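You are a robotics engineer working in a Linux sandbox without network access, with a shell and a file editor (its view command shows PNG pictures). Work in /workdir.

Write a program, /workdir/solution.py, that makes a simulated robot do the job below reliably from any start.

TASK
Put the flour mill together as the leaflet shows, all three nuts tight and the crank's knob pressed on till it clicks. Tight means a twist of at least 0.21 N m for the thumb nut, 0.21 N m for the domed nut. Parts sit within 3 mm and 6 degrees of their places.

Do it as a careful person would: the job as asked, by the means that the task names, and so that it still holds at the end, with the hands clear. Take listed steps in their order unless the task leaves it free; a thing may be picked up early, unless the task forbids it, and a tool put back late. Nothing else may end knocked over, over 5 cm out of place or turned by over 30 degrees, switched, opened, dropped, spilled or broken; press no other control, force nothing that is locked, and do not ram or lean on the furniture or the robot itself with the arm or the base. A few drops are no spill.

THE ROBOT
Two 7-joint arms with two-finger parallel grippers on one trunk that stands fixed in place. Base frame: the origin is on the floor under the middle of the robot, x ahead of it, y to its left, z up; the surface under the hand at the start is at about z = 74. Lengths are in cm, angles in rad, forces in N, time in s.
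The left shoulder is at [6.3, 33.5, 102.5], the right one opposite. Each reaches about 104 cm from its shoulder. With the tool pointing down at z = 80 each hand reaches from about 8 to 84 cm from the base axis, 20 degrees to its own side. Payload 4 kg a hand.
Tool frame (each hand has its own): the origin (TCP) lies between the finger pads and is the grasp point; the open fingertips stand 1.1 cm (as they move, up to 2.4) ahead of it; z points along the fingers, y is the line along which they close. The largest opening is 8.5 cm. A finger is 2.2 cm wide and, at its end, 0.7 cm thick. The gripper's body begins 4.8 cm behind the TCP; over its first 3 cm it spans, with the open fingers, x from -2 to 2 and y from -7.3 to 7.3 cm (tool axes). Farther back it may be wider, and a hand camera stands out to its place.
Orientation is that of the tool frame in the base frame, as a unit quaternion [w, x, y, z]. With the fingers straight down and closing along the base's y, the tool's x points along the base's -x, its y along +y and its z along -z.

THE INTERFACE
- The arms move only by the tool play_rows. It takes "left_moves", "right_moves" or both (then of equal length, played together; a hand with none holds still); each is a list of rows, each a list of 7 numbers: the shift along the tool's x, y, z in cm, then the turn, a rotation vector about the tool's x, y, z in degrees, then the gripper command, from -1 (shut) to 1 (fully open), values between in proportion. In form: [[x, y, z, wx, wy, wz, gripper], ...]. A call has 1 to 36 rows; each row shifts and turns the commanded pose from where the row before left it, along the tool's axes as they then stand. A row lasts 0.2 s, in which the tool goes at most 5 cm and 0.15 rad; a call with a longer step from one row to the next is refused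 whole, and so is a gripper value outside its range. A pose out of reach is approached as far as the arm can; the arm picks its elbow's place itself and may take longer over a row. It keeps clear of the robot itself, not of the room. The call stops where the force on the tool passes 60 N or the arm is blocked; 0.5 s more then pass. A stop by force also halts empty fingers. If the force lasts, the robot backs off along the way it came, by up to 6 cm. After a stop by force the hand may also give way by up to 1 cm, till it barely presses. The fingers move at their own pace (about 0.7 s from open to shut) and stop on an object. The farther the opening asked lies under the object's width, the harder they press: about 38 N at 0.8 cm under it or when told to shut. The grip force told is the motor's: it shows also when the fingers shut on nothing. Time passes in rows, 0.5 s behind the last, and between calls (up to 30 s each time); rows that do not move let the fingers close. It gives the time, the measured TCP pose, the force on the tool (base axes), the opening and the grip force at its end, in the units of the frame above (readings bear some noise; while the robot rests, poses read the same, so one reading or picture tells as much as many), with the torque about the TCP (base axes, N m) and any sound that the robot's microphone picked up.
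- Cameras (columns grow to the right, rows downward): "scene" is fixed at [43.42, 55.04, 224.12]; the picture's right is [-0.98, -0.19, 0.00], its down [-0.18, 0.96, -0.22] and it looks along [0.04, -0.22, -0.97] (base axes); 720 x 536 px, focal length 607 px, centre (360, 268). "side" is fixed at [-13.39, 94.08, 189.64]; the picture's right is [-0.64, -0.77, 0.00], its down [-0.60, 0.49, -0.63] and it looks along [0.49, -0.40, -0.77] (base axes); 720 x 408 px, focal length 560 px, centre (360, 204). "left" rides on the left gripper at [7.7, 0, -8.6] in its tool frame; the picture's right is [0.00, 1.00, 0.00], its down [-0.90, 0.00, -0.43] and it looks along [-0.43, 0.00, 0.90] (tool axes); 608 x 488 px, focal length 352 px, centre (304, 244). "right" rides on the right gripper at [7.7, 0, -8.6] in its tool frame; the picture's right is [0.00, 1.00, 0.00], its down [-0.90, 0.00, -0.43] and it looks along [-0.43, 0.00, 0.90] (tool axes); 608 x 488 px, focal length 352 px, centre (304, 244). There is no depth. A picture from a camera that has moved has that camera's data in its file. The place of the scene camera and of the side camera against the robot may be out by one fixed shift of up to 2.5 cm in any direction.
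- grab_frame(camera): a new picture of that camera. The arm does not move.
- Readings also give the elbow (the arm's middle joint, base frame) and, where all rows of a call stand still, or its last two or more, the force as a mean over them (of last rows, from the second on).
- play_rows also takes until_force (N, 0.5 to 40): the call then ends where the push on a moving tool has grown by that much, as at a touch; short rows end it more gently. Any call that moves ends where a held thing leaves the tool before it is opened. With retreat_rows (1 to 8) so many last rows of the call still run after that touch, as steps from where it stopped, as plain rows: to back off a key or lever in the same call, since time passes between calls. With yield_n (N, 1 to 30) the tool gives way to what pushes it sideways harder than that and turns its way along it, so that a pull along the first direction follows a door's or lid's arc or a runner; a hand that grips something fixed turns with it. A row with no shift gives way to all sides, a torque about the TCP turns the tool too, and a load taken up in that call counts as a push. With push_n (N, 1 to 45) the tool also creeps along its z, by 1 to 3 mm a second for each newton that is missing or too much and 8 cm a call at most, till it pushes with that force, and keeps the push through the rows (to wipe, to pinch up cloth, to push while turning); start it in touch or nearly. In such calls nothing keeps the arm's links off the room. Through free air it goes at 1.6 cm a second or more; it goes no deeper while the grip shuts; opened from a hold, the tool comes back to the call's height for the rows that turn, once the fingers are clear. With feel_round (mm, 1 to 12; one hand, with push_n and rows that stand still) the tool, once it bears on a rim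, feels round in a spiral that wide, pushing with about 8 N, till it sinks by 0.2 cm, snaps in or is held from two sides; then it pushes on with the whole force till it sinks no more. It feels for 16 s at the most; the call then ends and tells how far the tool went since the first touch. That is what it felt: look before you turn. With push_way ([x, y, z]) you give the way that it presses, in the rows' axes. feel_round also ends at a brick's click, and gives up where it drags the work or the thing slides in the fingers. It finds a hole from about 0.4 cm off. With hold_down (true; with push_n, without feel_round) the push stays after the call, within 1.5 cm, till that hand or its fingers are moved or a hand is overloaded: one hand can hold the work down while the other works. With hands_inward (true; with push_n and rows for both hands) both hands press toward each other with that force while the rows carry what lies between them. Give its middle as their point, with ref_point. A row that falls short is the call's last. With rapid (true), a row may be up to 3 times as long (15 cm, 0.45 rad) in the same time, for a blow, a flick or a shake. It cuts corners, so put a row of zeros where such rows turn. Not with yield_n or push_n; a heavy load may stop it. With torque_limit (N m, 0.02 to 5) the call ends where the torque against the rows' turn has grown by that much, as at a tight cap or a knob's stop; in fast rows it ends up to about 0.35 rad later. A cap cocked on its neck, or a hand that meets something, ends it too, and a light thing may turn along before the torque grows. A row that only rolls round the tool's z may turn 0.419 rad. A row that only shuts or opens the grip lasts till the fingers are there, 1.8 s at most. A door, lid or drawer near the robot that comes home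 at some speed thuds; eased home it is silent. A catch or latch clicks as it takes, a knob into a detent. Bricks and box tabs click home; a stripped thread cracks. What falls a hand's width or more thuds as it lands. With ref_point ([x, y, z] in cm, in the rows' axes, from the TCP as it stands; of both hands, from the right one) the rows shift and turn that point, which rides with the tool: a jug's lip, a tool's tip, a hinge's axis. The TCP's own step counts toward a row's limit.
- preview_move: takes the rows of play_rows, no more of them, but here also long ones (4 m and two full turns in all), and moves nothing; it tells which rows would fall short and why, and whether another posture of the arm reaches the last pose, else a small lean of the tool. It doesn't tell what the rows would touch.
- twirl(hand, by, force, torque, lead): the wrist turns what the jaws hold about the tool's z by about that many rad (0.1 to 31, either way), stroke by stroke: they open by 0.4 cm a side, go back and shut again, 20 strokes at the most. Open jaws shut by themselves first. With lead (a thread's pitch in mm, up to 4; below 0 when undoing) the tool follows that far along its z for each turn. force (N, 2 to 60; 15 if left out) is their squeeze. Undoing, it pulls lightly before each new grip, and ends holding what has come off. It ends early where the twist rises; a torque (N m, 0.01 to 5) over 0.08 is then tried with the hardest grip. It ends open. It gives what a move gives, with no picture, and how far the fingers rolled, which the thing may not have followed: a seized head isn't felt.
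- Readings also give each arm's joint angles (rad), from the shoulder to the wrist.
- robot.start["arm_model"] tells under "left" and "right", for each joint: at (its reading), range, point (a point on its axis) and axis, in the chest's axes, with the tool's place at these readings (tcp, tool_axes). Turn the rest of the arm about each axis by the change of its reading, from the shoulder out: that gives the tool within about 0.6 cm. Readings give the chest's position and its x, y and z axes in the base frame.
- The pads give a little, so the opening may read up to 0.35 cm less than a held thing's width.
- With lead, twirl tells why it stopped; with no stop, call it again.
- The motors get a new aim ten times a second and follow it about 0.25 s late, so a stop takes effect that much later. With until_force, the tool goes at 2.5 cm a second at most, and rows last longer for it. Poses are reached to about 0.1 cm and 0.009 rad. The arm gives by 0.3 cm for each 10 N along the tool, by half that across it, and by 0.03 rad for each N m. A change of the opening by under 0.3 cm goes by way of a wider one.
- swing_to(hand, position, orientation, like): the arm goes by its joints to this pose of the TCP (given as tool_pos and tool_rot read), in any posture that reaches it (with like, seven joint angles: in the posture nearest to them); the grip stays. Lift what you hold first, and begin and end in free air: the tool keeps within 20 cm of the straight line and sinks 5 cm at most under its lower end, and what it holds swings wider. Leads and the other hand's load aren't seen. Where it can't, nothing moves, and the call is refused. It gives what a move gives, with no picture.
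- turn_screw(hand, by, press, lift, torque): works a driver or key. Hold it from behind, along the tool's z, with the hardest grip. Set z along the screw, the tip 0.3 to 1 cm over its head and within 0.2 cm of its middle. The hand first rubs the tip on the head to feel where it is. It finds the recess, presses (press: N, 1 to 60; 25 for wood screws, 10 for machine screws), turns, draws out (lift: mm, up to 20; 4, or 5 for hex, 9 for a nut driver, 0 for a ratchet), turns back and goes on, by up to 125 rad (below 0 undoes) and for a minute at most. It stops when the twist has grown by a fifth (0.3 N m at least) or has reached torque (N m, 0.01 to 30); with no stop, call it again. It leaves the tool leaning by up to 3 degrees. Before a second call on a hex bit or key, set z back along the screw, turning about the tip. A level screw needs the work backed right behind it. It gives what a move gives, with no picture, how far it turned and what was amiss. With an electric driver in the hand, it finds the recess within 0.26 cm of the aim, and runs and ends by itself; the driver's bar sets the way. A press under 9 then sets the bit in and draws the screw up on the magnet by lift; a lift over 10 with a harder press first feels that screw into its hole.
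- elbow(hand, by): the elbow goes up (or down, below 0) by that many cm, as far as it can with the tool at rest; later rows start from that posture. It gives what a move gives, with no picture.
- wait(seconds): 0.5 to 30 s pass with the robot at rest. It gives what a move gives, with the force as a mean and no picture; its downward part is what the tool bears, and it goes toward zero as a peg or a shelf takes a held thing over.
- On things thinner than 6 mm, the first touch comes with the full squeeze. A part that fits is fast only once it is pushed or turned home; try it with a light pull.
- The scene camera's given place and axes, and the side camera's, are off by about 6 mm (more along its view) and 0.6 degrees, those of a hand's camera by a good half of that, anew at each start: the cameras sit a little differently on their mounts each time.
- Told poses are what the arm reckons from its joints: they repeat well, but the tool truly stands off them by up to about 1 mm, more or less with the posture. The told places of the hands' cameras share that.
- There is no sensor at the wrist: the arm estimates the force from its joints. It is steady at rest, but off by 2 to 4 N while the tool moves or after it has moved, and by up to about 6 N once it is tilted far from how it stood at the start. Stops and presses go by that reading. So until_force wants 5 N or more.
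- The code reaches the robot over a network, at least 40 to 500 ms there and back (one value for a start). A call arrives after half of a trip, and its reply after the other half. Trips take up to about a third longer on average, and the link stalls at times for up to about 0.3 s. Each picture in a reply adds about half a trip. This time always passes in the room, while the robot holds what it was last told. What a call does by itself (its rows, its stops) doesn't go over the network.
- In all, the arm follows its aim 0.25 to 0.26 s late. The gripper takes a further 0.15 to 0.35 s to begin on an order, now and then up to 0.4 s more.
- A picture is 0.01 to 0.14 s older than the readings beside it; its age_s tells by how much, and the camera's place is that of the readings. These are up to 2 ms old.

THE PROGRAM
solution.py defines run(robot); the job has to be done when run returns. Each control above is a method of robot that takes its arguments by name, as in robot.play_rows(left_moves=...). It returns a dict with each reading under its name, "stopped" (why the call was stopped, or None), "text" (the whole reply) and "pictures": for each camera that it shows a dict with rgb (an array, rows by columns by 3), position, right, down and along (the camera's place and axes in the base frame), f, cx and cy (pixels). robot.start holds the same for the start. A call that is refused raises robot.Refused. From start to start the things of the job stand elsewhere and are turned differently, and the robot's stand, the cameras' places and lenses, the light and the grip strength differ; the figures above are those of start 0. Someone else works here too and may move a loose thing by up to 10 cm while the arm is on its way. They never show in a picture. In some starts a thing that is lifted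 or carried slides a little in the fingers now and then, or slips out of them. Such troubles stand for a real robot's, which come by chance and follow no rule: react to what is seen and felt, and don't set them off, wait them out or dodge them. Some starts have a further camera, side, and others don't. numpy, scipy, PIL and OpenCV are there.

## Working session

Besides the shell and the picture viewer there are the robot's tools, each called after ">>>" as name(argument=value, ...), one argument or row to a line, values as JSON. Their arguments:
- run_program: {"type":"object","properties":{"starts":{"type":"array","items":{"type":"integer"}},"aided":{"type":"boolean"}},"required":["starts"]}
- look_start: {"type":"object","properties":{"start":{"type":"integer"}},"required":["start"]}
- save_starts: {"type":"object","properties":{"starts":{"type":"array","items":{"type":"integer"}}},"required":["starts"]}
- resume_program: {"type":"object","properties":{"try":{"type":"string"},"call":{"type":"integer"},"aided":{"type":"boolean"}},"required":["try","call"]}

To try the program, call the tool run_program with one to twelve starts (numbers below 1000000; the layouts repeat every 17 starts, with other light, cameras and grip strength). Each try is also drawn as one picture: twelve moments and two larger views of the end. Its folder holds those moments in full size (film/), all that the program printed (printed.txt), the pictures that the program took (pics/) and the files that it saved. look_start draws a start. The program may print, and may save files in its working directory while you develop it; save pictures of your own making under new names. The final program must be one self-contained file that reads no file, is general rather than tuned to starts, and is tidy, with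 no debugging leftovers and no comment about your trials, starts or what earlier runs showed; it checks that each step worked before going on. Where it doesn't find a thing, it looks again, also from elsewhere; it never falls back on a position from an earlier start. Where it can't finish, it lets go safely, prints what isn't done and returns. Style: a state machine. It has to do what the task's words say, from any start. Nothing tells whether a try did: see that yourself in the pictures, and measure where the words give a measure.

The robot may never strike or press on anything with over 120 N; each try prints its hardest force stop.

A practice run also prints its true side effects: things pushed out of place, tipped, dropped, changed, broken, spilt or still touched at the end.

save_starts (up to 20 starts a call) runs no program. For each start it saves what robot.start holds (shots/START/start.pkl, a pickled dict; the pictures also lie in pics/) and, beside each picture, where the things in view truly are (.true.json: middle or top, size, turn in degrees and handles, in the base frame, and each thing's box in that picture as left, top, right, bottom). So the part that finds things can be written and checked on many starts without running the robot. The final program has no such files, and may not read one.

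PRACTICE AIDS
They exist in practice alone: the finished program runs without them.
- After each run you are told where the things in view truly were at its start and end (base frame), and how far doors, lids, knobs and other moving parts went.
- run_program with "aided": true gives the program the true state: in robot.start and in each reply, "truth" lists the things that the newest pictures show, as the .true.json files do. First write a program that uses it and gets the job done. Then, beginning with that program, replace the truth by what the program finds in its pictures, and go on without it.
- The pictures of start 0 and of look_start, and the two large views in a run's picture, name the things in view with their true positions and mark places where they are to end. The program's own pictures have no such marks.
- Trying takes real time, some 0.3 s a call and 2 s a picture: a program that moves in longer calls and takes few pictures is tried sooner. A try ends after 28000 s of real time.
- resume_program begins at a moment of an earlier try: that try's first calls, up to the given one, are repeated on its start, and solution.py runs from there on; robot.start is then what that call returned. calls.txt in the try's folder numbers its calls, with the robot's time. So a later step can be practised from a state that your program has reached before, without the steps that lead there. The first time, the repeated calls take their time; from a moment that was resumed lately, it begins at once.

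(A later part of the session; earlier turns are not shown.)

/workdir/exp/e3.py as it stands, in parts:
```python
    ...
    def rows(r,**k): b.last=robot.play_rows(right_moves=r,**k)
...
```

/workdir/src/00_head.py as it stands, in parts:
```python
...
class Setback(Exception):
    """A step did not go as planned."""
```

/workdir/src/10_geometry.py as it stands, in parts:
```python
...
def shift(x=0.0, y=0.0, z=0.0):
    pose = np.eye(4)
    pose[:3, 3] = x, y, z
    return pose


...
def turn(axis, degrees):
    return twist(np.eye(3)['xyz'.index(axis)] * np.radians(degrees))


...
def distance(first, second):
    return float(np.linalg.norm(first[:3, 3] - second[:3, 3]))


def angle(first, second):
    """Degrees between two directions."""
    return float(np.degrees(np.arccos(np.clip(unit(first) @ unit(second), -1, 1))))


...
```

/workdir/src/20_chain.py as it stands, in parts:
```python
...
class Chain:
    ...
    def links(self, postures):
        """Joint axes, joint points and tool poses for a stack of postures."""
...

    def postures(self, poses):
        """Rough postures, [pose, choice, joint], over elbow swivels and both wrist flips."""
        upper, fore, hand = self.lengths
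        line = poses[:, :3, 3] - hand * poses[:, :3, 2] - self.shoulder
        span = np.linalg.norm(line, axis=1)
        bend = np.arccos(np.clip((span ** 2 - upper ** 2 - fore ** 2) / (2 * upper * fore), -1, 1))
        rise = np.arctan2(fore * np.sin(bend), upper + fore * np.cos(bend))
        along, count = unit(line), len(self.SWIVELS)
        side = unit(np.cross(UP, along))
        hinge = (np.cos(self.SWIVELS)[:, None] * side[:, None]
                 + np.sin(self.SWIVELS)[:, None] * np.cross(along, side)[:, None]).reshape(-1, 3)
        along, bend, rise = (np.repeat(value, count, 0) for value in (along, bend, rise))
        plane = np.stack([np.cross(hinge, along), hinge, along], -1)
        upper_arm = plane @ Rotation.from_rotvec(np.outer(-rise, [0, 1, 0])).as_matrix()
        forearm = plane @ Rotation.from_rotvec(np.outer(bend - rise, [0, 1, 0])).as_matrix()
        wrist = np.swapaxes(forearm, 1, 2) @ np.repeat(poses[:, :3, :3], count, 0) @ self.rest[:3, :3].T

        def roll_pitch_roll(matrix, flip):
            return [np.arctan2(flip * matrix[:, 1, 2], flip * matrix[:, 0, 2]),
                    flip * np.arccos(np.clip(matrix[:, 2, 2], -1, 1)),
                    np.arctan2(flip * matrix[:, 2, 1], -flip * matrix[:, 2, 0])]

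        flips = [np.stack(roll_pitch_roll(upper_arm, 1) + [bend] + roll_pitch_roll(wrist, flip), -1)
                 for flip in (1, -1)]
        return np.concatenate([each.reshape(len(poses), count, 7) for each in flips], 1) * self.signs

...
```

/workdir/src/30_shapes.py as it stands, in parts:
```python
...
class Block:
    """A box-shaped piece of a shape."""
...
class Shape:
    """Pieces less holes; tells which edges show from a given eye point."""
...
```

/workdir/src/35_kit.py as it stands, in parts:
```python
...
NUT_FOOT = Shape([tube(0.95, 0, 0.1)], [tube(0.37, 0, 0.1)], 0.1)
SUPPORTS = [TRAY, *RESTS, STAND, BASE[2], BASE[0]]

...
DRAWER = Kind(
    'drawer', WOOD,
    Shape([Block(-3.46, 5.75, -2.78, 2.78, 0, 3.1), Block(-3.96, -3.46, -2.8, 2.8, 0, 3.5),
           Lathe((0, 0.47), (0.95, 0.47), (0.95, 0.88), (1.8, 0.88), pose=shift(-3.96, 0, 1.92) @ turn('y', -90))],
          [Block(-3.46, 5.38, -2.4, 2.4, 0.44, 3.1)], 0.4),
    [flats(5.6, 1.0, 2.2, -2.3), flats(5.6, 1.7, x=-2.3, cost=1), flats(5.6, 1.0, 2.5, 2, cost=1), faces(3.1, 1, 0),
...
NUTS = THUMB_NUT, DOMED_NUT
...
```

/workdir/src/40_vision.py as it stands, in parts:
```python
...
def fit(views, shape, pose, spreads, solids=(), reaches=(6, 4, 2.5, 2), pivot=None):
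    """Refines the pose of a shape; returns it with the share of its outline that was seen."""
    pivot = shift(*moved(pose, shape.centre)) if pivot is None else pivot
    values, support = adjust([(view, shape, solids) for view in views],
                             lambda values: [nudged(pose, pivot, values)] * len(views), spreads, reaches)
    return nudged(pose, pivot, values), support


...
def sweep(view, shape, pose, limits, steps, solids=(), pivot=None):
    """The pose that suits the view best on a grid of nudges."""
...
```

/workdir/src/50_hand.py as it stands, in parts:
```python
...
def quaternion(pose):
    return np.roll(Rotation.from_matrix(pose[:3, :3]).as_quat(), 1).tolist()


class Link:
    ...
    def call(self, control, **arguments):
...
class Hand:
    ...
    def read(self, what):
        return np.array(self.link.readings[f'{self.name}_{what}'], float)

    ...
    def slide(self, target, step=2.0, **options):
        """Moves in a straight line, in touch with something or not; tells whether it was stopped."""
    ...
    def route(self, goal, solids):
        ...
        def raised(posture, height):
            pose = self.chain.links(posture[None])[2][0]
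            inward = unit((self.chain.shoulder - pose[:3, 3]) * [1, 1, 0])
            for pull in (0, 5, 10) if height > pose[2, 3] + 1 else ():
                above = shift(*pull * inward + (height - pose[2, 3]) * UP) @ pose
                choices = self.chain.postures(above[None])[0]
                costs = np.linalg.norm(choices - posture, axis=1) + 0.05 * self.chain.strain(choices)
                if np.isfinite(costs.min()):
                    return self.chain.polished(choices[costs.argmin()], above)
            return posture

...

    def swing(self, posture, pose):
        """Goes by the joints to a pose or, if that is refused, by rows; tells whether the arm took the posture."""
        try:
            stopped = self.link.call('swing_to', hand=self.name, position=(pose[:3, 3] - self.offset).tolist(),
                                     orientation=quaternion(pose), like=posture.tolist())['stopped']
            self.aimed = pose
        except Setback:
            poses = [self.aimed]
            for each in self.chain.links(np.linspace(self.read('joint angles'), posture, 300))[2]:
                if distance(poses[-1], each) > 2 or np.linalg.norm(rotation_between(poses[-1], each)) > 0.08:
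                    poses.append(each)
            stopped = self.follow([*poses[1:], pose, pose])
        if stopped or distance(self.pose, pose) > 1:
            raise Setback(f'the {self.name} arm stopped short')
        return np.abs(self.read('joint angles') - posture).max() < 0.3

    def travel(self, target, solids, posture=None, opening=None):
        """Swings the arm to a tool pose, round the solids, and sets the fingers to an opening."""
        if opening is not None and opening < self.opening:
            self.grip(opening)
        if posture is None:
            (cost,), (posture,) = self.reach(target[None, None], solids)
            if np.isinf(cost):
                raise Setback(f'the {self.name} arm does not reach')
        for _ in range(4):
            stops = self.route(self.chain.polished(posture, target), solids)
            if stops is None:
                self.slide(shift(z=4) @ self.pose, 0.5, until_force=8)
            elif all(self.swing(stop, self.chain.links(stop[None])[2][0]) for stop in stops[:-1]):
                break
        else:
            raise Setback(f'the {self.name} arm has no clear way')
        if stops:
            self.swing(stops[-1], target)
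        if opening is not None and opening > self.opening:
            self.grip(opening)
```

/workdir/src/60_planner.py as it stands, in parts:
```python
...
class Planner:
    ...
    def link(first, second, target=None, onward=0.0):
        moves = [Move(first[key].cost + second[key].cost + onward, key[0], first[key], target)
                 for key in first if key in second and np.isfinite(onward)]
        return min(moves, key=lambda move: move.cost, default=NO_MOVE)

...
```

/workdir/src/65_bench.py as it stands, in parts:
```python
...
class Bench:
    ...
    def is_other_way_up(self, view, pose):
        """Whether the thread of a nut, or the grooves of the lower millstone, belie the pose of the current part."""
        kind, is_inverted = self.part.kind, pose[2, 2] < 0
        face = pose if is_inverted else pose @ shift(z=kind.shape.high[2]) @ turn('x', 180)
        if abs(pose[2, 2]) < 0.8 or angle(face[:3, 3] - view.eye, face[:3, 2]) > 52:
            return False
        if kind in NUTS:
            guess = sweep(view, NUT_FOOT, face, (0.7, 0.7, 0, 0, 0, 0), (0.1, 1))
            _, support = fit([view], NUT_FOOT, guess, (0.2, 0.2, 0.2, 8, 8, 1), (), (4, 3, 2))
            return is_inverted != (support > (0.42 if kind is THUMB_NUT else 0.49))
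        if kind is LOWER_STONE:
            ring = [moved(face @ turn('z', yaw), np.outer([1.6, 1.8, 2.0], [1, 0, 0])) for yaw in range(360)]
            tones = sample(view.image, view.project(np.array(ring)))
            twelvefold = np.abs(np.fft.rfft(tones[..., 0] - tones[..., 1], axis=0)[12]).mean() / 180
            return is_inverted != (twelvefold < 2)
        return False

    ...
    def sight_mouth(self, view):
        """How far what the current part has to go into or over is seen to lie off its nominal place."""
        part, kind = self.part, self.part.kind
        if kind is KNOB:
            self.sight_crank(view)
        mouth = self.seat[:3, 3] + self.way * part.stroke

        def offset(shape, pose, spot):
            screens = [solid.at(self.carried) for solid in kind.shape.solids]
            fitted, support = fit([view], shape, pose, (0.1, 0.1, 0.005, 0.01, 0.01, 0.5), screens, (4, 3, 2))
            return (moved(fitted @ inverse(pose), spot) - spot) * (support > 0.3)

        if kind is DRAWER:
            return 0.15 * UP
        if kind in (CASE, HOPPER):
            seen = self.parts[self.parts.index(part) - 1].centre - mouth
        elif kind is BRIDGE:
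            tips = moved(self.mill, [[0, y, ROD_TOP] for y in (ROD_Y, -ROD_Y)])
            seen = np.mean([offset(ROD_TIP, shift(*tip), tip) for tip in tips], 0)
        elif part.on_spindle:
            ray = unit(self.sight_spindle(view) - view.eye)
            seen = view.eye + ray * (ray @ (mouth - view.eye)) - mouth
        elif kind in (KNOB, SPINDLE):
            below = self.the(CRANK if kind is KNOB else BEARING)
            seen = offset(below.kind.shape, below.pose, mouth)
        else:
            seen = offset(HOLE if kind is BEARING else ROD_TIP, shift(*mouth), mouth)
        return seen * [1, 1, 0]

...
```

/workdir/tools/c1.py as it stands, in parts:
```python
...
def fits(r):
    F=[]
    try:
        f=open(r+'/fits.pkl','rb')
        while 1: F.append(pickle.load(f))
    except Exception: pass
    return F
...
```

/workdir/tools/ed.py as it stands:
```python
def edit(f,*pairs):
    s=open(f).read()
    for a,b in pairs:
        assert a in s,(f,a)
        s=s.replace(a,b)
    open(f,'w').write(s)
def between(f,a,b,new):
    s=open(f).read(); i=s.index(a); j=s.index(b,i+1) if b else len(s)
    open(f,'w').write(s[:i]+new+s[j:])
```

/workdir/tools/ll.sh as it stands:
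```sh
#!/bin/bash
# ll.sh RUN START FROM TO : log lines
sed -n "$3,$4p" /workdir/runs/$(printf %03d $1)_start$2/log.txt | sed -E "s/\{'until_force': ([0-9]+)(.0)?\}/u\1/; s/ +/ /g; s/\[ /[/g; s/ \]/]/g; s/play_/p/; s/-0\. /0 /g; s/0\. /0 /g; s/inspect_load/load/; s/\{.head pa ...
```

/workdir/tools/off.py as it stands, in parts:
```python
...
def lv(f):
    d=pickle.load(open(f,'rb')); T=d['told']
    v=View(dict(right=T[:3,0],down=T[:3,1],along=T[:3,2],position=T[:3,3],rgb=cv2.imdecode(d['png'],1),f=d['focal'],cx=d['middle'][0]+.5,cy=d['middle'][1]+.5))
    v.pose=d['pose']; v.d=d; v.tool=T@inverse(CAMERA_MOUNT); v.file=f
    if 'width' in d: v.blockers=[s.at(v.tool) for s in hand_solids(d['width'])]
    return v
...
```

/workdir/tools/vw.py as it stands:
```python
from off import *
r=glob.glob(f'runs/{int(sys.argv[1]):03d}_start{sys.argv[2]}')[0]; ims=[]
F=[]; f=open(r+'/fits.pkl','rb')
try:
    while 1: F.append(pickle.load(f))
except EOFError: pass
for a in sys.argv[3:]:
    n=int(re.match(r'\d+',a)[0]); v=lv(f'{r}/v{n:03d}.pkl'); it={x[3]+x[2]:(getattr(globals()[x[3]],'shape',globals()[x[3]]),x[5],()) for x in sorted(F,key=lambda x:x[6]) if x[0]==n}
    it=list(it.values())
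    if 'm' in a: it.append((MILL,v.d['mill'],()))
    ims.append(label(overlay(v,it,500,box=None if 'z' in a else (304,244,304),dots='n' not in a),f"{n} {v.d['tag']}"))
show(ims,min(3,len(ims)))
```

```bash
cd /workdir && export OMP_NUM_THREADS=1 OPENBLAS_NUM_THREADS=1; python - <<'E'
exec(open('tools/ed.py').read())
between('src/50_hand.py','    def swing(self','    def travel(','''    def swing(self, posture, pose=None, halvings=3):
        """Goes by the joints to a posture; tells whether the arm took it.

        A swing that is refused is halved, and a short one is played as rows.
        """
        pose = self.chain.tool(posture) if pose is None else pose
        try:
            stopped = self.link.call('swing_to', hand=self.name, position=(pose[:3, 3] - self.offset).tolist(),
                                     orientation=quaternion(pose), like=posture.tolist())['stopped']
            self.aimed = pose
        except Setback:
            if halvings:
                self.swing((self.read('joint angles') + posture) / 2, None, halvings - 1)
                return self.swing(posture, pose, halvings - 1)
            stopped = self.slide(pose)
        if stopped or distance(self.pose, pose) > 1:
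            raise Setback(f'the {self.name} arm stopped short')
        return np.abs(self.read('joint angles') - posture).max() < 0.3

''')
edit('src/50_hand.py',("all(self.swing(stop, self.chain.links(stop[None])[2][0]) for stop in stops[:-1])","all(self.swing(stop) for stop in stops[:-1])"),
 ("pose = self.chain.links(posture[None])[2][0]\n            inward","pose = self.chain.tool(posture)\n            inward"))
edit('src/20_chain.py',("    def postures(self, poses):","    def tool(self, posture):\n        return self.links(posture[None])[2][0]\n\n    def postures(self, poses):"))
edit('src/35_kit.py',("SUPPORTS = [","DRAWER_RIM = Shape([Block(-3.46, 5.38, -2.4, 2.4, 0.2, 0.21)], step=0.4)\nSUPPORTS = ["))
edit('src/65_bench.py',('"""Whether the thread of a nut, or the grooves of the lower millstone, belie the pose of the current part."""','"""Whether a drawer\'s rim, a nut\'s thread or a millstone\'s grooves belie the pose of the current part."""'),
("        if kind in NUTS:\n            guess = sweep(view, NUT_FOOT","        if kind is DRAWER:\n            return is_inverted != (fit([view], DRAWER_RIM, face, (0.05, 0.05, 0.2, 1, 1, 1), (), (3, 2))[1] < 0.35)\n        if kind in NUTS:\n            guess = sweep(view, NUT_FOOT"))
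E
cat tools/off.py | head -30; cat > tools/d1.py <<'E'
from c1 import *
U=[];I=[]
for r in sorted(glob.glob('runs/01[2-5]_start*')):
    last={}
    for x in fits(r):
        if x[1]=='approach' and x[2]=='measure' and x[3]=='DRAWER' and x[6]>max(.25,last.get(x[0],[0]*7)[6]): last[x[0]]=x
    for n,x in last.items():
        pose=x[5]; inv=pose[2,2]<0; v=lv(f'{r}/v{n:03d}.pkl')
        face=pose if inv else pose@shift(z=3.5)@turn('x',180)
        if abs(pose[2,2])<.8 or angle(face[:3,3]-v.eye,face[:3,2])>52: continue
        s=fit([v],DRAWER_RIM,face,(0.05, 0.05, 0.2, 1, 1, 1),(),(3,2))[1]
        if inv or s<.5: print(r[5:],n,'inv' if inv else 'up',round(x[6],2),round(s,2))
        else: U.append(s)
print(len(U),np.percentile(U,[0,10,50]))
E
python tools/d1.py
```

```text
import glob,pickle,sys,re,json
for f in sorted(glob.glob('/workdir/src/*.py')): exec(compile(open(f).read(),f,'exec'))
np.set_printoptions(suppress=True,precision=3,linewidth=170)
def lv(f):
    d=pickle.load(open(f,'rb')); T=d['told']
    v=View(dict(right=T[:3,0],down=T[:3,1],along=T[:3,2],position=T[:3,3],rgb=cv2.imdecode(d['png'],1),f=d['focal'],cx=d['middle'][0]+.5,cy=d['middle'][1]+.5))
    v.pose=d['pose']; v.d=d; v.tool=T@inverse(CAMERA_MOUNT); v.file=f
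    if 'width' in d: v.blockers=[s.at(v.tool) for s in hand_solids(d['width'])]
    return v
def overlay(v,items,size=600,pad=15,box=None,dots=True):
    P=[v.trace(s,p,sol)[1] for s,p,sol in items]; P=np.vstack(P) if P else np.zeros((0,2))
    if box is None:
        if len(P): c=(P.min(0)+P.max(0))/2; r=(P.max(0)-P.min(0)).max()/2+pad
        else: c=np.array([304,244]); r=304
    else: c=np.array(box[:2]); r=box[2]
    k=size/2/r; A=np.array([[k,0,size/2-k*c[0]],[0,k,size/2-k*c[1]]])
    im=cv2.warpAffine(v.rgb,A,(size,size),flags=cv2.INTER_CUBIC)
    if dots:
      for p in P: cv2.circle(im,tuple(np.round((A@[*p,1])*8).astype(int)),8 if size>=400 else 5,(0,120,255),-1,cv2.LINE_AA,3)
    return im
def label(im,t): cv2.putText(im,t,(3,13),0,.42,(0,0,0),3,cv2.LINE_AA); cv2.putText(im,t,(3,13),0,.42,(0,255,255),1,cv2.LINE_AA); return im
def show(ims,cols=3,out='/workdir/v/a.png'):
    ims=list(ims); ims+=[ims[0]*0]*(-len(ims)%cols)
    cv2.imwrite(out,np.vstack([np.hstack(ims[i:i+cols]) for i in range(0,len(ims),cols)])[...,::-1])
def truth(s):
    T={}
    for f in glob.glob(f'/workdir/shots/{s%17}/pics/*.true.json'):
        for t in json.load(open(f))['things']: T[(t['name'],tuple(t['centre']))]=t
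    return list(T.values())
012_start1 20 up 0.69 0.0
012_start1 25 up 0.69 0.0
012_start17 20 up 0.64 0.0
012_start17 28 up 0.65 0.0
012_start19 25 up 0.76 0.02
012_start19 28 up 0.7 0.0
012_start19 33 up 0.68 0.0
012_start24 20 up 0.7 0.0
012_start24 25 up 0.7 0.02
012_start25 20 up 0.64 0.01
012_start25 25 up 0.68 0.0
012_start26 21 up 0.7 0.0
012_start26 26 up 0.72 0.07
012_start27 20 up 0.67 0.0
012_start27 25 up 0.68 0.0
012_start29 19 up 0.72 0.0
012_start29 24 up 0.72 0.0
012_start3 23 up 0.72 0.0
012_start3 48 up 0.72 0.0
012_start3 72 up 0.72 0.0
012_start30 20 up 0.69 0.0
012_start30 25 up 0.71 0.0
012_start33 25 up 0.64 0.0
012_start33 34 up 0.69 0.0
012_start33 39 up 0.59 0.0
012_start33 42 up 0.64 0.0
013_start10 208 up 0.71 0.0
013_start10 211 up 0.73 0.0
013_start10 214 up 0.72 0.0
013_start10 217 up 0.68 0.0
013_start10 220 up 0.74 0.0
013_start10 223 up 0.68 0.0
013_start10 226 up 0.72 0.0
013_start10 229 up 0.69 0.0
013_start10 232 up 0.73 0.0
013_start10 235 up 0.7 0.0
013_start10 238 up 0.71 0.0
013_start10 241 up 0.68 0.0
013_start10 244 up 0.72 0.0
013_start10 247 up 0.68 0.0
013_start10 250 up 0.72 0.0
013_start10 253 up 0.69 0.0
013_start10 256 up 0.71 0.0
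013_start10 259 up 0.7 0.0
013_start10 262 up 0.73 0.0
013_start10 265 up 0.69 0.0
013_start10 268 up 0.7 0.0
013_start10 271 up 0.7 0.0
013_start10 274 up 0.72 0.0
013_start10 277 up 0.71 0.0
013_start10 280 up 0.71 0.01
013_start10 283 up 0.69 0.0
013_start10 286 up 0.73 0.0
013_start10 289 up 0.68 0.0
013_start10 292 up 0.74 0.0
013_start10 295 up 0.69 0.0
013_start10 298 up 0.71 0.01
013_start10 301 up 0.68 0.0
013_start10 304 up 0.73 0.0
013_start10 309 up 0.56 0.0
013_start13 44 up 0.72 0.0
013_start13 50 up 0.57 0.04
013_start13 53 up 0.73 0.0
013_start13 104 up 0.72 0.0
013_start13 107 up 0.7 0.0
013_start13 120 up 0.7 0.0
013_start18 151 up 0.64 0.02
013_start18 158 up 0.63 0.06
013_start18 165 up 0.63 0.03
013_start18 172 up 0.62 0.05
013_start18 179 up 0.64 0.03
013_start18 186 up 0.66 0.02
013_start18 193 up 0.64 0.03
013_start18 200 up 0.61 0.04
013_start18 207 up 0.64 0.01
013_start18 214 up 0.59 0.03
013_start18 221 up 0.65 0.03
013_start18 228 up 0.64 0.02
013_start18 235 up 0.61 0.02
013_start18 242 up 0.63 0.04
013_start18 249 up 0.62 0.04
013_start18 256 up 0.63 0.04
013_start18 263 up 0.62 0.03
013_start18 270 up 0.64 0.03
013_start18 277 up 0.64 0.06
013_start18 284 up 0.64 0.03
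013_start18 291 up 0.62 0.04
013_start18 298 up 0.62 0.04
013_start18 305 up 0.64 0.03
013_start18 312 up 0.64 0.04
013_start18 319 up 0.64 0.03
013_start18 326 up 0.61 0.03
013_start18 333 up 0.66 0.04
013_start18 340 up 0.64 0.03
013_start18 347 up 0.62 0.03
013_start18 354 up 0.64 0.03
013_start18 361 up 0.61 0.05
013_start18 368 up 0.62 0.02
013_start18 375 up 0.62 0.03
013_start18 382 up 0.6 0.04
013_start21 202 up 0.61 0.04
013_start22 20 up 0.69 0.0
013_start22 26 up 0.69 0.01
013_start22 29 up 0.72 0.0
013_start22 110 up 0.71 0.0
013_start22 116 inv 0.76 0.0
013_start22 122 up 0.73 0.0
013_start28 92 up 0.66 0.0
013_start28 176 up 0.72 0.0
013_start28 182 up 0.64 0.02
013_start28 185 up 0.72 0.0
013_start31 61 up 0.73 0.0
013_start32 92 up 0.73 0.01
013_start32 97 up 0.67 0.06
013_start32 102 up 0.63 0.01
013_start32 109 up 0.72 0.05
013_start32 157 up 0.64 0.0
013_start32 161 up 0.71 0.0
013_start32 167 up 0.68 0.0
013_start32 170 up 0.7 0.0
013_start6 132 up 0.72 0.0
013_start6 135 up 0.73 0.0
013_start6 138 up 0.71 0.0
013_start6 141 up 0.7 0.0
013_start6 144 up 0.69 0.0
013_start6 147 up 0.7 0.0
013_start6 150 up 0.71 0.0
013_start6 153 up 0.68 0.0
013_start6 156 up 0.69 0.0
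013_start6 159 up 0.68 0.0
013_start6 162 up 0.71 0.0
013_start6 165 up 0.69 0.0
013_start6 168 up 0.7 0.0
013_start6 171 up 0.7 0.0
013_start6 174 up 0.73 0.0
013_start6 177 up 0.7 0.0
013_start6 180 up 0.7 0.0
013_start6 183 up 0.7 0.0
013_start6 186 up 0.71 0.0
013_start6 189 up 0.7 0.0
013_start6 192 up 0.71 0.0
013_start6 195 up 0.71 0.0
013_start6 198 up 0.7 0.0
013_start6 201 up 0.7 0.0
013_start6 204 up 0.69 0.0
013_start6 207 up 0.71 0.0
013_start6 210 up 0.73 0.0
013_start6 213 up 0.71 0.0
013_start6 216 up 0.7 0.0
013_start6 219 up 0.7 0.0
013_start9 45 up 0.68 0.05
013_start9 51 up 0.69 0.0
013_start9 54 up 0.73 0.02
013_start9 119 up 0.71 0.05
013_start9 125 up 0.63 0.01
013_start9 128 up 0.74 0.0
013_start9 222 up 0.63 0.01
014_start34 21 up 0.69 0.0
014_start34 29 up 0.72 0.0
014_start35 21 up 0.7 0.0
014_start35 26 up 0.7 0.0
014_start37 24 up 0.71 0.0
014_start37 29 up 0.7 0.0
014_start38 26 up 0.59 0.0
014_start38 31 up 0.72 0.0
014_start39 24 up 0.71 0.0
014_start39 29 up 0.71 0.0
014_start40 21 up 0.67 0.01
014_start40 26 up 0.68 0.0
014_start40 31 up 0.66 0.0
014_start40 55 up 0.7 0.0
014_start40 58 up 0.72 0.0
014_start44 26 up 0.62 0.01
014_start44 29 up 0.73 0.0
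014_start44 34 up 0.71 0.0
014_start45 21 up 0.74 0.0
014_start45 26 up 0.63 0.01
014_start45 29 up 0.72 0.0
014_start47 21 up 0.66 0.0
014_start47 27 up 0.63 0.0
014_start48 21 up 0.64 0.0
014_start48 26 up 0.56 0.01
014_start48 32 up 0.65 0.0
015_start101 21 up 0.7 0.0
015_start101 26 up 0.56 0.0
015_start101 29 up 0.64 0.0
015_start136 21 up 0.68 0.0
015_start136 29 up 0.74 0.01
015_start205 21 up 0.68 0.0
015_start205 26 up 0.69 0.0
015_start308 21 up 0.68 0.0
015_start308 26 inv 0.76 0.07
015_start308 32 up 0.28 0.0
015_start308 56 inv 0.64 0.0
015_start308 62 up 0.67 0.0
015_start411 24 up 0.72 0.0
015_start411 29 up 0.7 0.0
015_start49 21 up 0.57 0.01
015_start49 27 up 0.74 0.0
015_start514 21 up 0.71 0.0
015_start514 26 up 0.68 0.01
015_start617 24 up 0.71 0.0
015_start617 29 up 0.68 0.0
015_start720 26 up 0.72 0.0
015_start720 50 up 0.74 0.0
015_start720 55 up 0.71 0.0
015_start823 21 up 0.72 0.0
015_start823 27 up 0.7 0.0
015_start823 51 up 0.66 0.0
015_start823 90 up 0.72 0.0
015_start823 96 up 0.74 0.0
015_start823 103 up 0.68 0.01Traceback (most recent call last):
  File "/workdir/tools/d1.py", line 14, in <module>
    print(len(U),np.percentile(U,[0,10,50]))
                 ~~~~~~~~~~~~~^^^^^^^^^^^^^
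    return _quantile_unchecked(
        a, q, axis, out, overwrite_input, method, keepdims, weights)
    return _ureduce(a,
                    func=_quantile_ureduce_func,
    ...<5 lines>...
                    overwrite_input=overwrite_input,
                    method=method)
    r = func(a, **kwargs)
    result = _quantile(arr,
                       quantiles=q,
    ...<2 lines>...
                       out=out,
                       weights=wgt)
    slices_having_nans = np.isnan(arr[-1, ...])
                                  ~~~^^^^^^^^^
IndexError: index -1 is out of bounds for axis 0 with size 0
```

```bash
cd /workdir && cat src/30_shapes.py | sed -n 1,139p
```

```text
# ---------------------------------------------------------------- shapes and their outlines

def spaced(length, step):
    """Shares along an edge that keep off its ends."""
    count = max(2, int(round(length / step)))
    return (np.arange(count)[:, None] + 0.5) / count


class Block:
    """A box-shaped piece of a shape."""

    def __init__(self, *bounds):
        self.solids = [box(*bounds)]
        self.low, self.high = np.sort(np.reshape(bounds, (3, 2)), axis=1).T.astype(float)

    def depth(self, points):
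        return np.minimum(points - self.low, self.high - points).min(-1)

    def edges(self, step):
        for corner in itertools.product(*zip(self.low, self.high)):
            for axis, length in enumerate(self.high - corner):
                if length > 0:
                    points = corner + spaced(length, step) * length * np.eye(3)[axis]
                    yield points, np.tile(np.eye(3)[axis], (len(points), 1))

    def horizons(self, eye, step):
        return []


class Lathe:
    """A round piece of a shape, given as (height, radius) pairs from the bottom up."""

    def __init__(self, *profile, pose=np.eye(4)):
        self.heights, self.radii = np.array(profile, float).T
        self.pose, self.back = pose, inverse(pose)
        self.walls = [(*low, *high) for low, high in zip(profile, profile[1:]) if high[0] > low[0]]
        self.solids = []
        for z0, r0, z1, r1 in self.walls:
            cuts = np.linspace((z0, r0), (z1, r1), 2 + int(abs(r1 - r0) / 0.7))
            self.solids += [post(max(a[1], b[1]), a[0], b[0]).at(pose) for a, b in zip(cuts, cuts[1:])]

    def depth(self, points):
        x, y, z = np.moveaxis(moved(self.back, points), -1, 0)
        return np.minimum(np.interp(z, self.heights, self.radii) - np.hypot(x, y),
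                          np.minimum(z - self.heights[0], self.heights[-1] - z))

    def edges(self, step):
        for height, radius in zip(self.heights, self.radii):
            angles = 2 * np.pi * spaced(max(2 * np.pi * radius, 16 * step), step)[:, 0]
            cos, sin = np.cos(angles), np.sin(angles)
            yield (moved(self.pose, np.c_[radius * cos, radius * sin, height + 0 * cos]),
                   np.c_[-sin, cos, 0 * cos] @ self.pose[:3, :3].T)

    def horizons(self, eye, step):
        """The lines along which the walls curve out of sight."""
        x, y, z = moved(self.back, eye)
        for z0, r0, z1, r1 in self.walls:
            cosine = (r0 + (z - z0) * (r1 - r0) / (z1 - z0)) / (np.hypot(x, y) + 1e-9)
            if abs(cosine) < 1 and np.hypot(z1 - z0, r1 - r0) > 0.3:
                for side in np.arctan2(y, x) + np.arccos(cosine) * np.array([-1, 1]):
                    out = np.array([np.cos(side), np.sin(side), 0])
                    low, high = moved(self.pose, [r0 * out + z0 * UP, r1 * out + z1 * UP])
                    seen = np.linalg.norm(np.cross(high - low, unit(eye - low)))
                    points = low + spaced(seen, step) * (high - low)
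                    yield points, np.tile(unit(high - low), (len(points), 1))


class Fluted(Lathe):
    """A round piece whose radius ripples `count` times, by the share `ripple` either way."""

    def __init__(self, count, ripple, *profile):
        super().__init__(*profile)
        self.count, self.ripple = count, ripple

    def swell(self, points):
        wave = np.cos(self.count * np.arctan2(points[..., 1], points[..., 0]))
        return 1 + self.ripple * wave[..., None] * [1, 1, 0]

    def depth(self, points):
        return super().depth(points / self.swell(points))

    def edges(self, step):
        for points, tangents in super().edges(step):
            here, ahead = (each * self.swell(each) for each in (points, points + 0.01 * tangents))
            yield here, unit(ahead - here)


def tube(radius, z0, z1, x=0.0):
    return Lathe((z0, radius), (z1, radius), pose=shift(x))


def square(half, z0, z1):
    return Block(-half, half, -half, half, z0, z1)


class Shape:
    """Pieces less holes; tells which edges show from a given eye point."""

    def __init__(self, pieces, holes=(), step=0.2):
        self.pieces, self.holes, self.step = pieces, holes, step
        self.solids = [solid for piece in pieces for solid in piece.solids]
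        edges = [edge for piece in [*pieces, *holes] for edge in piece.edges(step)]
        points, tangents = (np.vstack(each) for each in zip(*edges))
        first = unit(np.cross(tangents, [0.31, 0.53, 0.79]))
        second = np.cross(tangents, first)
        filled = np.mean([self.inside(points + 0.05 * (np.cos(a) * first + np.sin(a) * second))
                          for a in np.arange(24) * np.pi / 12], 0)
        keep = (filled > 0.05) & (filled < 0.95)
        self.points, self.tangents = points[keep], tangents[keep]
        self.sharp = np.abs(filled[keep] - 0.5) > 0.15
        self.low, self.high = self.points.min(0), self.points.max(0)
        self.centre, self.size = (self.low + self.high) / 2, float(np.linalg.norm(self.high - self.low))
        self.march = np.r_[0.12, np.arange(0.3, min(self.size, 14), 0.27)]

    @cached_property
    def core(self):
        """Points scattered through the material."""
        points = np.random.default_rng(0).uniform(self.low, self.high, (4000, 3))
        return points[self.inside(points, 0.08)][:150]

    def inside(self, points, margin=0.0):
        result = np.any([piece.depth(points) > margin for piece in self.pieces], 0)
        for hole in self.holes:
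            result &= hole.depth(points) < -margin
        return result

    def outline(self, eye):
        """Points and tangents of the edges that the eye sees."""
        edges = [(self.points, self.tangents)]
        edges += [edge for piece in self.pieces for edge in piece.horizons(eye, self.step)]
        points, tangents = (np.vstack(each) for each in zip(*edges))
        rays = unit(eye - points)
        shown = ~self.inside(points - 0.2 * rays, 0.005)
        shown[:len(self.sharp)] |= self.sharp
        shown &= ~self.inside(points + self.march[:, None, None] * rays, 0.01).any(0)
        shown &= np.abs((rays * tangents).sum(1)) < 0.97
        return points[shown], tangents[shown]
```

```bash
cd /workdir && export OMP_NUM_THREADS=1 OPENBLAS_NUM_THREADS=1; sed -i 's/2.4, 0.2, 0.21)\], step=0.4)/2.4, 0.2, 0.3)], step=0.4)/' src/35_kit.py; python tools/d1.py | tail -30; grep "^[A-Z!]\|move " runs/013_start10/log.txt | tail -32 | cut -c1-150 | head -14
```

```text
013_start22 116 inv 0.76 0.17
014_start48 26 up 0.56 0.26
015_start308 26 inv 0.76 0.91
015_start308 32 up 0.28 0.14
015_start308 56 inv 0.64 0.17
207 [0.537 0.574 0.782]
APPROACH feed worm cpu 512 
    move left cost 5.5 fam (0, 0, 0, 1.15) w 5.6 spin 0 open 7.8 -> (array([-15. ,  18. ,  75.2]), -90, 0)
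PICK drawer cpu 514 
SET_DOWN drawer cpu 516 
APPROACH feed worm cpu 518 
    move left cost 5.5 fam (0, 0, 0, 1.15) w 5.6 spin 0 open 7.8 -> (array([-8. , 18. , 75.2]), -90, 0)
PICK drawer cpu 520 
SET_DOWN drawer cpu 522 
APPROACH feed worm cpu 524 
    move left cost 5.5 fam (0, 0, 0, 1.15) w 5.6 spin 0 open 7.8 -> (array([-15. ,  18. ,  75.2]), -90, 0)
PICK drawer cpu 527 
SET_DOWN drawer cpu 528 
APPROACH feed worm cpu 530 
    move left cost 5.5 fam (0, 0, 0, 1.15) w 5.6 spin 0 open 7.8 -> (array([-8. , 18. , 75.2]), -90, 0)
```

```bash
cd /workdir && export OMP_NUM_THREADS=1 OPENBLAS_NUM_THREADS=1; grep -n "SETBACK" runs/015_start411/log.txt runs/015_start720/log.txt; python tools/vw.py 14 48 26z 26zn; n=$(grep -n "SETBACK check" runs/015_start411/log.txt | head -1 | cut -d: -f1); tools/ll.sh 15 411 $((n-22)) $((n+40)) | grep -v "swing\|fit track"
```

```text
runs/015_start411/log.txt:401:!! SETBACK check lower millstone it is not in its place
runs/015_start411/log.txt:1038:!! SETBACK pick domed nut the fingers missed it
runs/015_start720/log.txt:88:!! SETBACK approach drawer it is no longer where it was
runs/015_start720/log.txt:114:!! SETBACK pick drawer the left hand stopped short
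runs/015_start720/log.txt:310:!! SETBACK carry bearing the left arm stopped short
runs/015_start720/log.txt:341:!! SETBACK pick bearing it is no longer between the fingers
runs/015_start720/log.txt:854:!! SETBACK insert hopper it does not go on
 #217 441s l p21 u7 [-0.45 -0.82 98.45] F [1 2 -1] w 4.65 part [0.04 -0.08 96.44] 
 #218 446s l p21 u7 [-0.44 -0.73 94.34] F [0 3 -1] w 4.65 part [0.05 0.01 92.33] 
 #219 451s l p21 u7 [-0.43 -0.75 90.33] F [0 3 -2] w 4.65 part [0.06 -0.01 88.32] 
 #220 457s l p27 u7 [-0.44 -0.69 85.34] F [-1 3 4] w 4.65 part [0.05 0.06 83.34] 
 look v47 call 221
 fit load LOWER_STONE sup 0.70 c [0.01 0.01 84.28] d [0 0 0.] rot [0 0 0.] yaw 177.8 tilt 0.1
RELEASE lower millstone cpu 103 
 #222 460s l p1 [-0.48 -0.75 85.39] F [0 4 0] w 5.55 
 #223 467s l p36 u12 [-0.41 -0.57 103.02] F [1 2 0] w 5.55 
 #224 468s l p3 u12 [-0.33 -0.49 104.6] F [0 2 -2] w 5.55 
CHECK lower millstone cpu 103 
 look v48 call 225
 fit measure LOWER_STONE sup 0.00 c [0 0 84.3] d [0 0 0.] rot [0 0 0.] yaw 178.1 tilt 0.0
 fit measure LOWER_STONE sup 0.00 c [0 0 84.3] d [0 0 0.] rot [0 0 0.] yaw 178.1 tilt 0.0
 fit fit_square LOWER_STONE sup 0.00 c [0 0 84.3] d [0 0 0.] rot [0 0 0.] yaw 178.1 tilt 0.0
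 fit fit_square LOWER_STONE sup 0.00 c [0 0 84.3] d [0 0 0.] rot [0 0 0.] yaw -163.9 tilt 0.0
 fit fit_square LOWER_STONE sup 0.00 c [0 0 84.3] d [0 0 0.] rot [0 0 0.] yaw 160.1 tilt 0.0
 fit fit_square LOWER_STONE sup 0.00 c [0 0 84.3] d [0 0 0.] rot [0 0 0.] yaw -145.9 tilt 0.0
 fit fit_square LOWER_STONE sup 0.00 c [0 0 84.3] d [0 0 0.] rot [0 0 0.] yaw 142.1 tilt 0.0
 likeness 0.00
!! SETBACK check lower millstone it is not in its place
RECOVER lower millstone cpu 104 
SEARCH lower millstone cpu 104 
 #230 482s l p1 [-2.57 7.06 108.4] F [0 1 -2] w 8.53 
 look v49 call 231
 look v50 call 233
 look v51 call 236
 fit find_started LOWER_STONE sup 0.73 c [0.07 -0.01 84.27] d [0.07 -0.01 -0.03] rot [-0.3 -0.8 0.1] yaw -1.8 tilt 0.8
 fit find_started LOWER_STONE sup 0.73 c [0.06 -0.01 84.29] d [0.06 -0.01 -0.11] rot [-0.3 -0.9 0.1] yaw -1.8 tilt 0.9
 fit find_started LOWER_STONE sup 0.73 c [0.06 -0.01 84.29] d [0.06 -0.01 -0.11] rot [-0.3 -0.9 0.1] yaw -1.8 tilt 0.9
 fit find_started LOWER_STONE sup 0.73 c [0.06 -0.01 84.29] d [0.06 -0.01 -0.11] rot [-0.3 -0.9 0.1] yaw -1.8 tilt 0.9
 likeness 0.73
 likeness 0.73
 likeness 0.73
 likeness 0.73
 found lower millstone (array([0.06, -0.01, 84.29]), 1)
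CHECK lower millstone cpu 105 
 look v52 call 237
 fit measure LOWER_STONE sup 0.76 c [0.06 -0.01 84.3] d [0.08 -0.01 0.] rot [0 0 -0.2] yaw -2.0 tilt 0.9
 fit measure LOWER_STONE sup 0.75 c [0.06 -0.01 84.3] d [-0.02 -0.01 0.] rot [0 0 -0.3] yaw -0.0 tilt 0.9
 fit fit_square LOWER_STONE sup 0.76 c [0.06 -0.01 84.3] d [0 0 0.] rot [0 0 -0.2] yaw -2.2 tilt 0.9
 fit fit_square LOWER_STONE sup 0.73 c [0.06 -0.01 84.3] d [0 0 0.] rot [0 0 -0.3] yaw 15.7 tilt 0.9
 fit fit_square LOWER_STONE sup 0.71 c [0.06 -0.01 84.3] d [0 0 0.] rot [0 0 0.1] yaw -19.9 tilt 0.9
 fit fit_square LOWER_STONE sup 0.71 c [0.06 -0.01 84.3] d [0 0 0.] rot [0 0 -0.1] yaw 33.9 tilt 0.9
 fit fit_square LOWER_STONE sup 0.71 c [0.06 -0.01 84.3] d [0 0 0.] rot [0 0 -0.3] yaw -38.3 tilt 0.9
 likeness 0.76
APPROACH feed worm cpu 106 
 #239 507s r p1 [-18.18 -65.47 112.03] F [-1 2 0] w 4.72 
```

View /workdir/v/a.png

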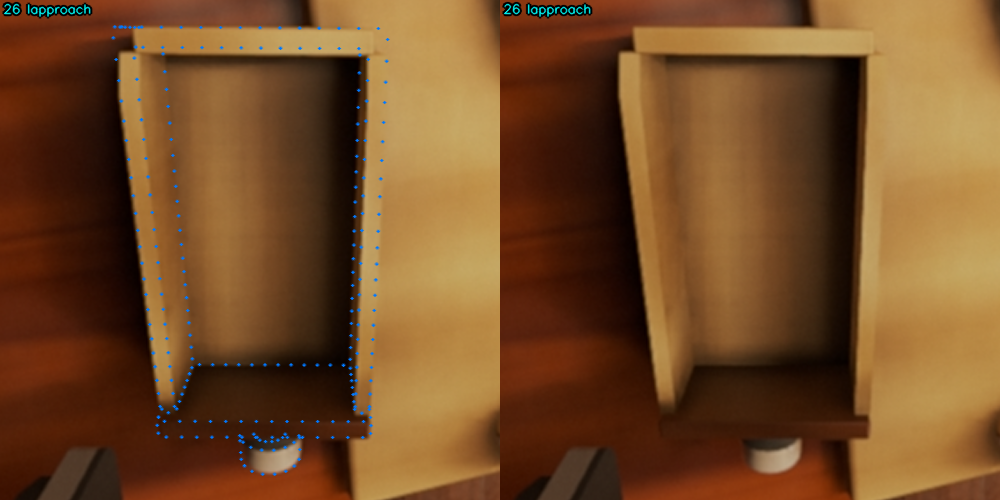

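```bash
cd /workdir && export OMP_NUM_THREADS=1 OPENBLAS_NUM_THREADS=1; python - <<'E'
exec(open('tools/ed.py').read())
edit('src/65_bench.py',("            return is_inverted != (fit([view], DRAWER_RIM, face, (0.05, 0.05, 0.2, 1, 1, 1), (), (3, 2))[1] < 0.35)\n","            _, support = fit([view], DRAWER_RIM, face, (0.05, 0.05, 0.2, 1, 1, 1), (), (3, 2))\n            return support > 0.45 if is_inverted else support < 0.2\n"))
E
W=190 tools/ll.sh 15 411 1020 1068 | grep -v "swing\|fit track"; echo; W=130 tools/ll.sh 15 720 790 885 | grep -v "swing\|fit track"
```

```text
 fit measure CRANK sup 0.48 c [-0.1 -4.72 99.17] d [-0.04 0.13 -0.] rot [0 0 0.1] yaw -93.2 tilt 0.0
 likeness 0.48
APPROACH domed nut cpu 177 
 #544 1514s l p1 [3.78 -46.71 82.89] F [2 2 -2] w 5.08 
 look v112 call 545
 fit measure DOMED_NUT sup 0.35 c [3.68 -47.22 75.21] d [0.03 -0.01 -0.] rot [0 0 -0.4] yaw -0.5 tilt 0.0
 fit measure DOMED_NUT sup 0.53 c [3.74 -47.42 75.21] d [-0.01 -0.01 -0.] rot [0 0 0.9] yaw -2.4 tilt 0.0
 likeness 0.53
 fit is_other_way_up NUT_FOOT sup 0.36 c [3.92 -47.23 76.38] d [-0.02 -0.01 0.01] rot [1.2 0.7 0.] yaw -64.3 tilt 178.6
 move left cost 7.0 fam (0, 0, 25, 1.15) w 2.9 spin 255 open 5.1 -> (array([-15. , 0.02, 75.2]), 0, 0)
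PICK domed nut cpu 178 
 #546 1515s l p2 [3.89 -46.9 81.88] F [4 0 -2] w 5.08 
 #547 1518s l p11 u8 [3.9 -46.93 76.87] F [1 2 -1] w 5.08 
 #548 1519s l p2 [3.92 -46.94 76.91] F [1 2 -1] w 5.08 
 #549 1520s l p1 [3.92 -46.94 76.91] F [1 2 -1] w 0.0 
!! SETBACK pick domed nut the fingers missed it
RECOVER domed nut cpu 178 
 #550 1521s l p1 [3.91 -46.94 76.91] F [1 2 -1] w 1.0 
 #551 1525s l p13 u12 [3.88 -46.98 83.] F [2 2 -2] w 1.0 
SEARCH domed nut cpu 178 
 #553 1528s l p1 [-1.33 -49.14 94.23] F [1 2 0] w 8.53 
 look v113 call 554
 look v114 call 556
 look v115 call 558
 look v116 call 560
 seen domed nut 0.57 [-0.9 -54.3 75.2] t0 | 0.33 [-1. -54.2 75.2] t180 | 0.29 [-1.2 -54.6 75.3] t158 |
 found domed nut (array([-0.94, -54.3 , 75.21]), 0)
APPROACH domed nut cpu 180 
 #561 1537s l p1 [8.6 -39.15 94.27] F [1 1 -1] w 5.12 
 look v117 call 563
 fit measure DOMED_NUT sup 0.56 c [-0.87 -54.33 75.21] d [0.07 -0.03 -0.] rot [0 0 -0.8] yaw -1.3 tilt 0.0
 fit measure DOMED_NUT sup 0.56 c [-0.87 -54.33 75.21] d [0.07 -0.03 -0.] rot [0 0 -0.7] yaw -1.2 tilt 0.0
 likeness 0.56
 fit is_other_way_up NUT_FOOT sup 0.37 c [-0.73 -54.08 76.32] d [-0.06 0.05 -0.05] rot [-7.3 -3.1 -0.] yaw -46.6 tilt 172.1
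 move left cost 7.3 fam (0, 0, 25, 1.15) w 2.9 spin 285 open 5.1 -> (array([-15. , 0.02, 75.2]), 0, 0)
PICK domed nut cpu 181 
 #564 1540s l p2 [-1. -53.87 81.92] F [1 2 0] w 5.12 
 #565 1543s l p11 u8 [-1.04 -53.85 76.88] F [2 2 1] w 5.12 
 #566 1544s l p2 [-1.04 -53.85 76.92] F [2 2 1] w 5.12 
 #567 1546s l p1 [-1.01 -53.85 76.95] F [1 2 1] w 2.95 

 look v124 call 475
 fit measure HOPPER sup 0.92 c [-13.82 17.98 78.7] d [0.02 -0.03 -0.] rot [0 0 0.] yaw 0.1 tilt 0.0
 fit measure HOPPER sup 0.92 c [-13.82 17.98 78.7] d [0.02 -0.03 -0.] rot [0 0 0.] yaw 0.1 tilt 0.0
 likeness 0.92
 move left cost 2.3 fam (0, 0, 35, 1.15) w 0.35 spin 300 open 2.6 -> None
PICK hopper cpu 192 
 #476 1185s l p2 [-10.45 20.81 88.33] F [1 2 2] w 2.53 
 #477 1188s l p11 u8 [-10.42 20.81 83.37] F [2 -1 3] w 2.56 
 #478 1189s l p2 [-10.37 20.79 83.37] F [2 -1 2] w 2.56 
 #479 1191s l p1 [-10.37 20.79 83.34] F [2 0 2] w 0.61 
 #480 1193s l p7 [-10.39 20.78 89.38] F [3 0 -1] w 0.61 part [-13.81 17.99 81.23] 
 look v125 call 481
 fit load HOPPER sup 0.69 c [-13.67 17.95 84.92] d [0.14 -0.06 0.18] rot [0 0.3 0.] yaw 0.1 tilt 0.3
CARRY hopper cpu 193 
 look v126 call 483
 fit load HOPPER sup 0.67 c [-4.55 4.56 106.07] d [0 0 0.] rot [0 0 0.] yaw -14.8 tilt 0.1
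 #484 1202s l p5 [3.86 1.8 110.53] F [1 2 0] w 0.61 part [-0.04 -0.11 102.55] 
 #485 1203s l p4 u8 [3.87 1.89 109.01] F [2 1 1] w 0.61 part [-0.02 -0.03 101.03] 
 #486 1205s l p2 [3.89 1.83 108.48] F [2 1 2] w 0.61 part [0 -0.09 100.5] 
 lead_in [-0.07 -0.08 -0.]
INSERT hopper cpu 195 
 #487 1210s l p21 u7 [3.86 1.82 104.39] F [2 1 1] w 0.61 part [-0.03 -0.1 96.41] 
 #488 1215s l p21 u7 [3.92 1.74 100.34] F [1 0 1] w 0.61 part [0.03 -0.18 92.36] 
 #489 1220s l p21 u7 [3.96 1.69 96.23] F [0 1 1] w 0.61 part [0.07 -0.23 88.25] 
 #490 1222s l p9 u7 [4.03 1.81 95.24] F [3 1 4] w 0.58 part [0.12 -0.11 87.27] TOUCH 
 #491 1224s l p3 u7 [4.15 1.86 95.14] F [4 2 9] w 0.58 part [0.3 -0.08 87.15] 
 #492 1225s l p1 u7 [4.15 1.86 95.13] F [4 2 8] w 0.58 part [0.3 -0.08 87.14] 
 look v127 call 493
 fit load HOPPER sup 0.54 c [0.1 0.18 91.46] d [-0.11 0.29 0.84] rot [4. 2.3 0.] yaw -14.6 tilt 4.5
 wiggle at 1.31 reach 0.25
 #494 1228s l p2 [4.09 1.69 95.37] F [1 0 0] w 0.58 part [0.05 0.33 88.23] 
 #495 1230s l p2 u10 [4. 1.78 95.69] F [1 2 -1] w 0.58 part [0.08 -0.16 88.62] 
 #496 1237s l p34 u10 [4.1 1.86 95.04] F [4 3 5] w 0.58 part [0.19 -0.09 87.97] 
 #497 1239s l p5 u7 [4.14 1.82 94.99] F [5 2 3] w 0.58 part [0.27 -0.13 87.9] TOUCH 
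 #498 1241s l p5 u7 [4.15 1.84 94.96] F [4 1 3] w 0.58 part [0.27 -0.16 87.89] TOUCH 
 look v128 call 499
 fit load HOPPER sup 0.53 c [0.21 0.03 91.36] d [-0.03 0.12 -0.05] rot [0 0 -0.] yaw -14.5 tilt 0.6
 wiggle at 0.94 reach 0.37
 #500 1244s l p2 [4.25 1.74 95.44] F [2 1 -1] w 0.58 part [0.33 -0.14 88.32] 
 #501 1246s l p2 u10 [4.02 1.66 95.5] F [2 0 1] w 0.58 part [0.1 -0.16 88.36] 
 #502 1253s l p34 u10 [4.25 1.68 95.06] F [2 1 2] w 0.58 part [0.37 -0.14 87.9] TOUCH 
 #503 1254s l p7 u7 [4.28 1.72 95.04] F [1 1 2] w 0.58 part [0.4 -0.09 87.88] TOUCH 
 #504 1256s l p7 u7 [4.23 1.72 95.05] F [1 2 2] w 0.58 part [0.33 -0.09 87.9] TOUCH 
 look v129 call 505
 fit load HOPPER sup 0.55 c [0.31 0 91.36] d [-0.01 0.11 -0.05] rot [0.1 0 0.] yaw -14.3 tilt 0.5
 wiggle at 0.94 reach 0.49
 #506 1260s l p2 [4.3 1.63 95.39] F [2 2 -1] w 0.58 part [0.41 -0.06 88.18] 
 #507 1261s l p2 u10 [3.94 1.56 95.33] F [3 2 -1] w 0.51 part [0.01 -0.14 88.14] 
 #508 1265s l p34 u10 [4.13 1.82 95.15] F [1 0 1] w 0.51 part [0.26 0.03 87.95] TOUCH 
 #509 1267s l p7 u7 [4.22 1.78 95.11] F [0 1 1] w 0.51 part [0.35 -0.01 87.91] TOUCH 
 #510 1269s l p7 u7 [4.17 1.79 95.11] F [1 2 1] w 0.51 part [0.28 -0.05 87.94] TOUCH 
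 look v130 call 511
 fit load HOPPER sup 0.55 c [0.27 0.05 91.37] d [0.02 0.06 -0.07] rot [0.1 -0.1 -0.] yaw -13.3 tilt 0.4
!! SETBACK insert hopper it does not go on
RECOVER hopper cpu 202 
 #512 1278s l p31 u12 [4.25 1.8 110.54] F [3 2 -2] w 0.51 part [0.46 -0.08 103.28] 
CARRY hopper cpu 202 
 look v131 call 514
 fit load HOPPER sup 0.66 c [-4.57 4.5 105.37] d [0 -0.09 -0.68] rot [0.4 0.3 0.] yaw -19.9 tilt 0.3
 #515 1284s l p5 [4.03 1.29 110.4] F [1 2 0] w 0.51 part [-0.04 -0.07 102.48] 
 #516 1285s l p3 u8 [4.04 1.33 108.94] F [2 0 1] w 0.51 part [-0.05 -0.04 101.04] 
 #517 1287s l p2 [4.04 1.27 108.38] F [1 0 2] w 0.51 part [-0.05 -0.1 100.48] 
 lead_in [-0.07 -0.08 -0.]
INSERT hopper cpu 204 
 #518 1292s l p21 u7 [4.1 1.15 104.35] F [2 1 0] w 0.51 part [0.01 -0.21 96.44] 
 #519 1297s l p21 u7 [4.06 1.04 100.26] F [2 1 1] w 0.51 part [-0.03 -0.33 92.36] 
 #520 1302s l p21 u7 [4.08 1.04 96.08] F [2 0 0] w 0.51 part [-0.01 -0.33 88.18] 
 #521 1304s l p9 u7 [4.18 1.14 95.27] F [3 0 2] w 0.51 part [0.09 -0.28 87.38] TOUCH 
 #522 1306s l p4 u7 [4.18 1.14 95.27] F [3 1 3] w 0.51 part [0.09 -0.28 87.38] TOUCH 
 look v132 call 523
 fit load HOPPER sup 0.65 c [0.04 -0.22 90.91] d [0 0 0.] rot [0 0 0.] yaw -19.8 tilt 0.1
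RELEASE hopper cpu 205 
 #524 1310s l p1 [4.03 1.07 95.3] F [3 0 2] w 1.41 
 #525 1317s l p30 u12 [4.09 0.89 109.69] F [1 1 -1] w 1.41 
CHECK hopper cpu 205 
 look v133 call 526
 fit measure HOPPER sup 0.94 c [-0.17 -0.06 90.47] d [-0.16 -0.06 0.] rot [0 0 -0.] yaw -19.8 tilt 0.0
 fit measure HOPPER sup 0.94 c [-0.17 -0.06 90.47] d [0.03 -0.06 0.] rot [0 0 -0.] yaw -19.8 tilt 0.0
 likeness 0.94
```

```bash
cd /workdir && export OMP_NUM_THREADS=1 OPENBLAS_NUM_THREADS=1; timeout 560 python tools/find2.py 015 49 101 136 205 308 411 514 617 720 823 2>&1 | cut -c1-250
```

```text
49 67s 462 MB  domed nut(0) knob(81)
101 25s 540 MB  domed nut(0) knob(0)
136 26s 562 MB  domed nut(0) knob(90)
205 28s 562 MB  domed nut(0) knob(0)
308 47s 562 MB  [drawer [-0.2  0.1  0.1] 179/0] domed nut(0) knob(0)
411 41s 562 MB  domed nut(0) knob(0)
514 37s 570 MB  domed nut(0) knob(0)
617 30s 571 MB  domed nut(0) knob(0)
720 27s 571 MB  domed nut(150) knob(0)
823 29s 571 MB  domed nut(0) knob(0)
```

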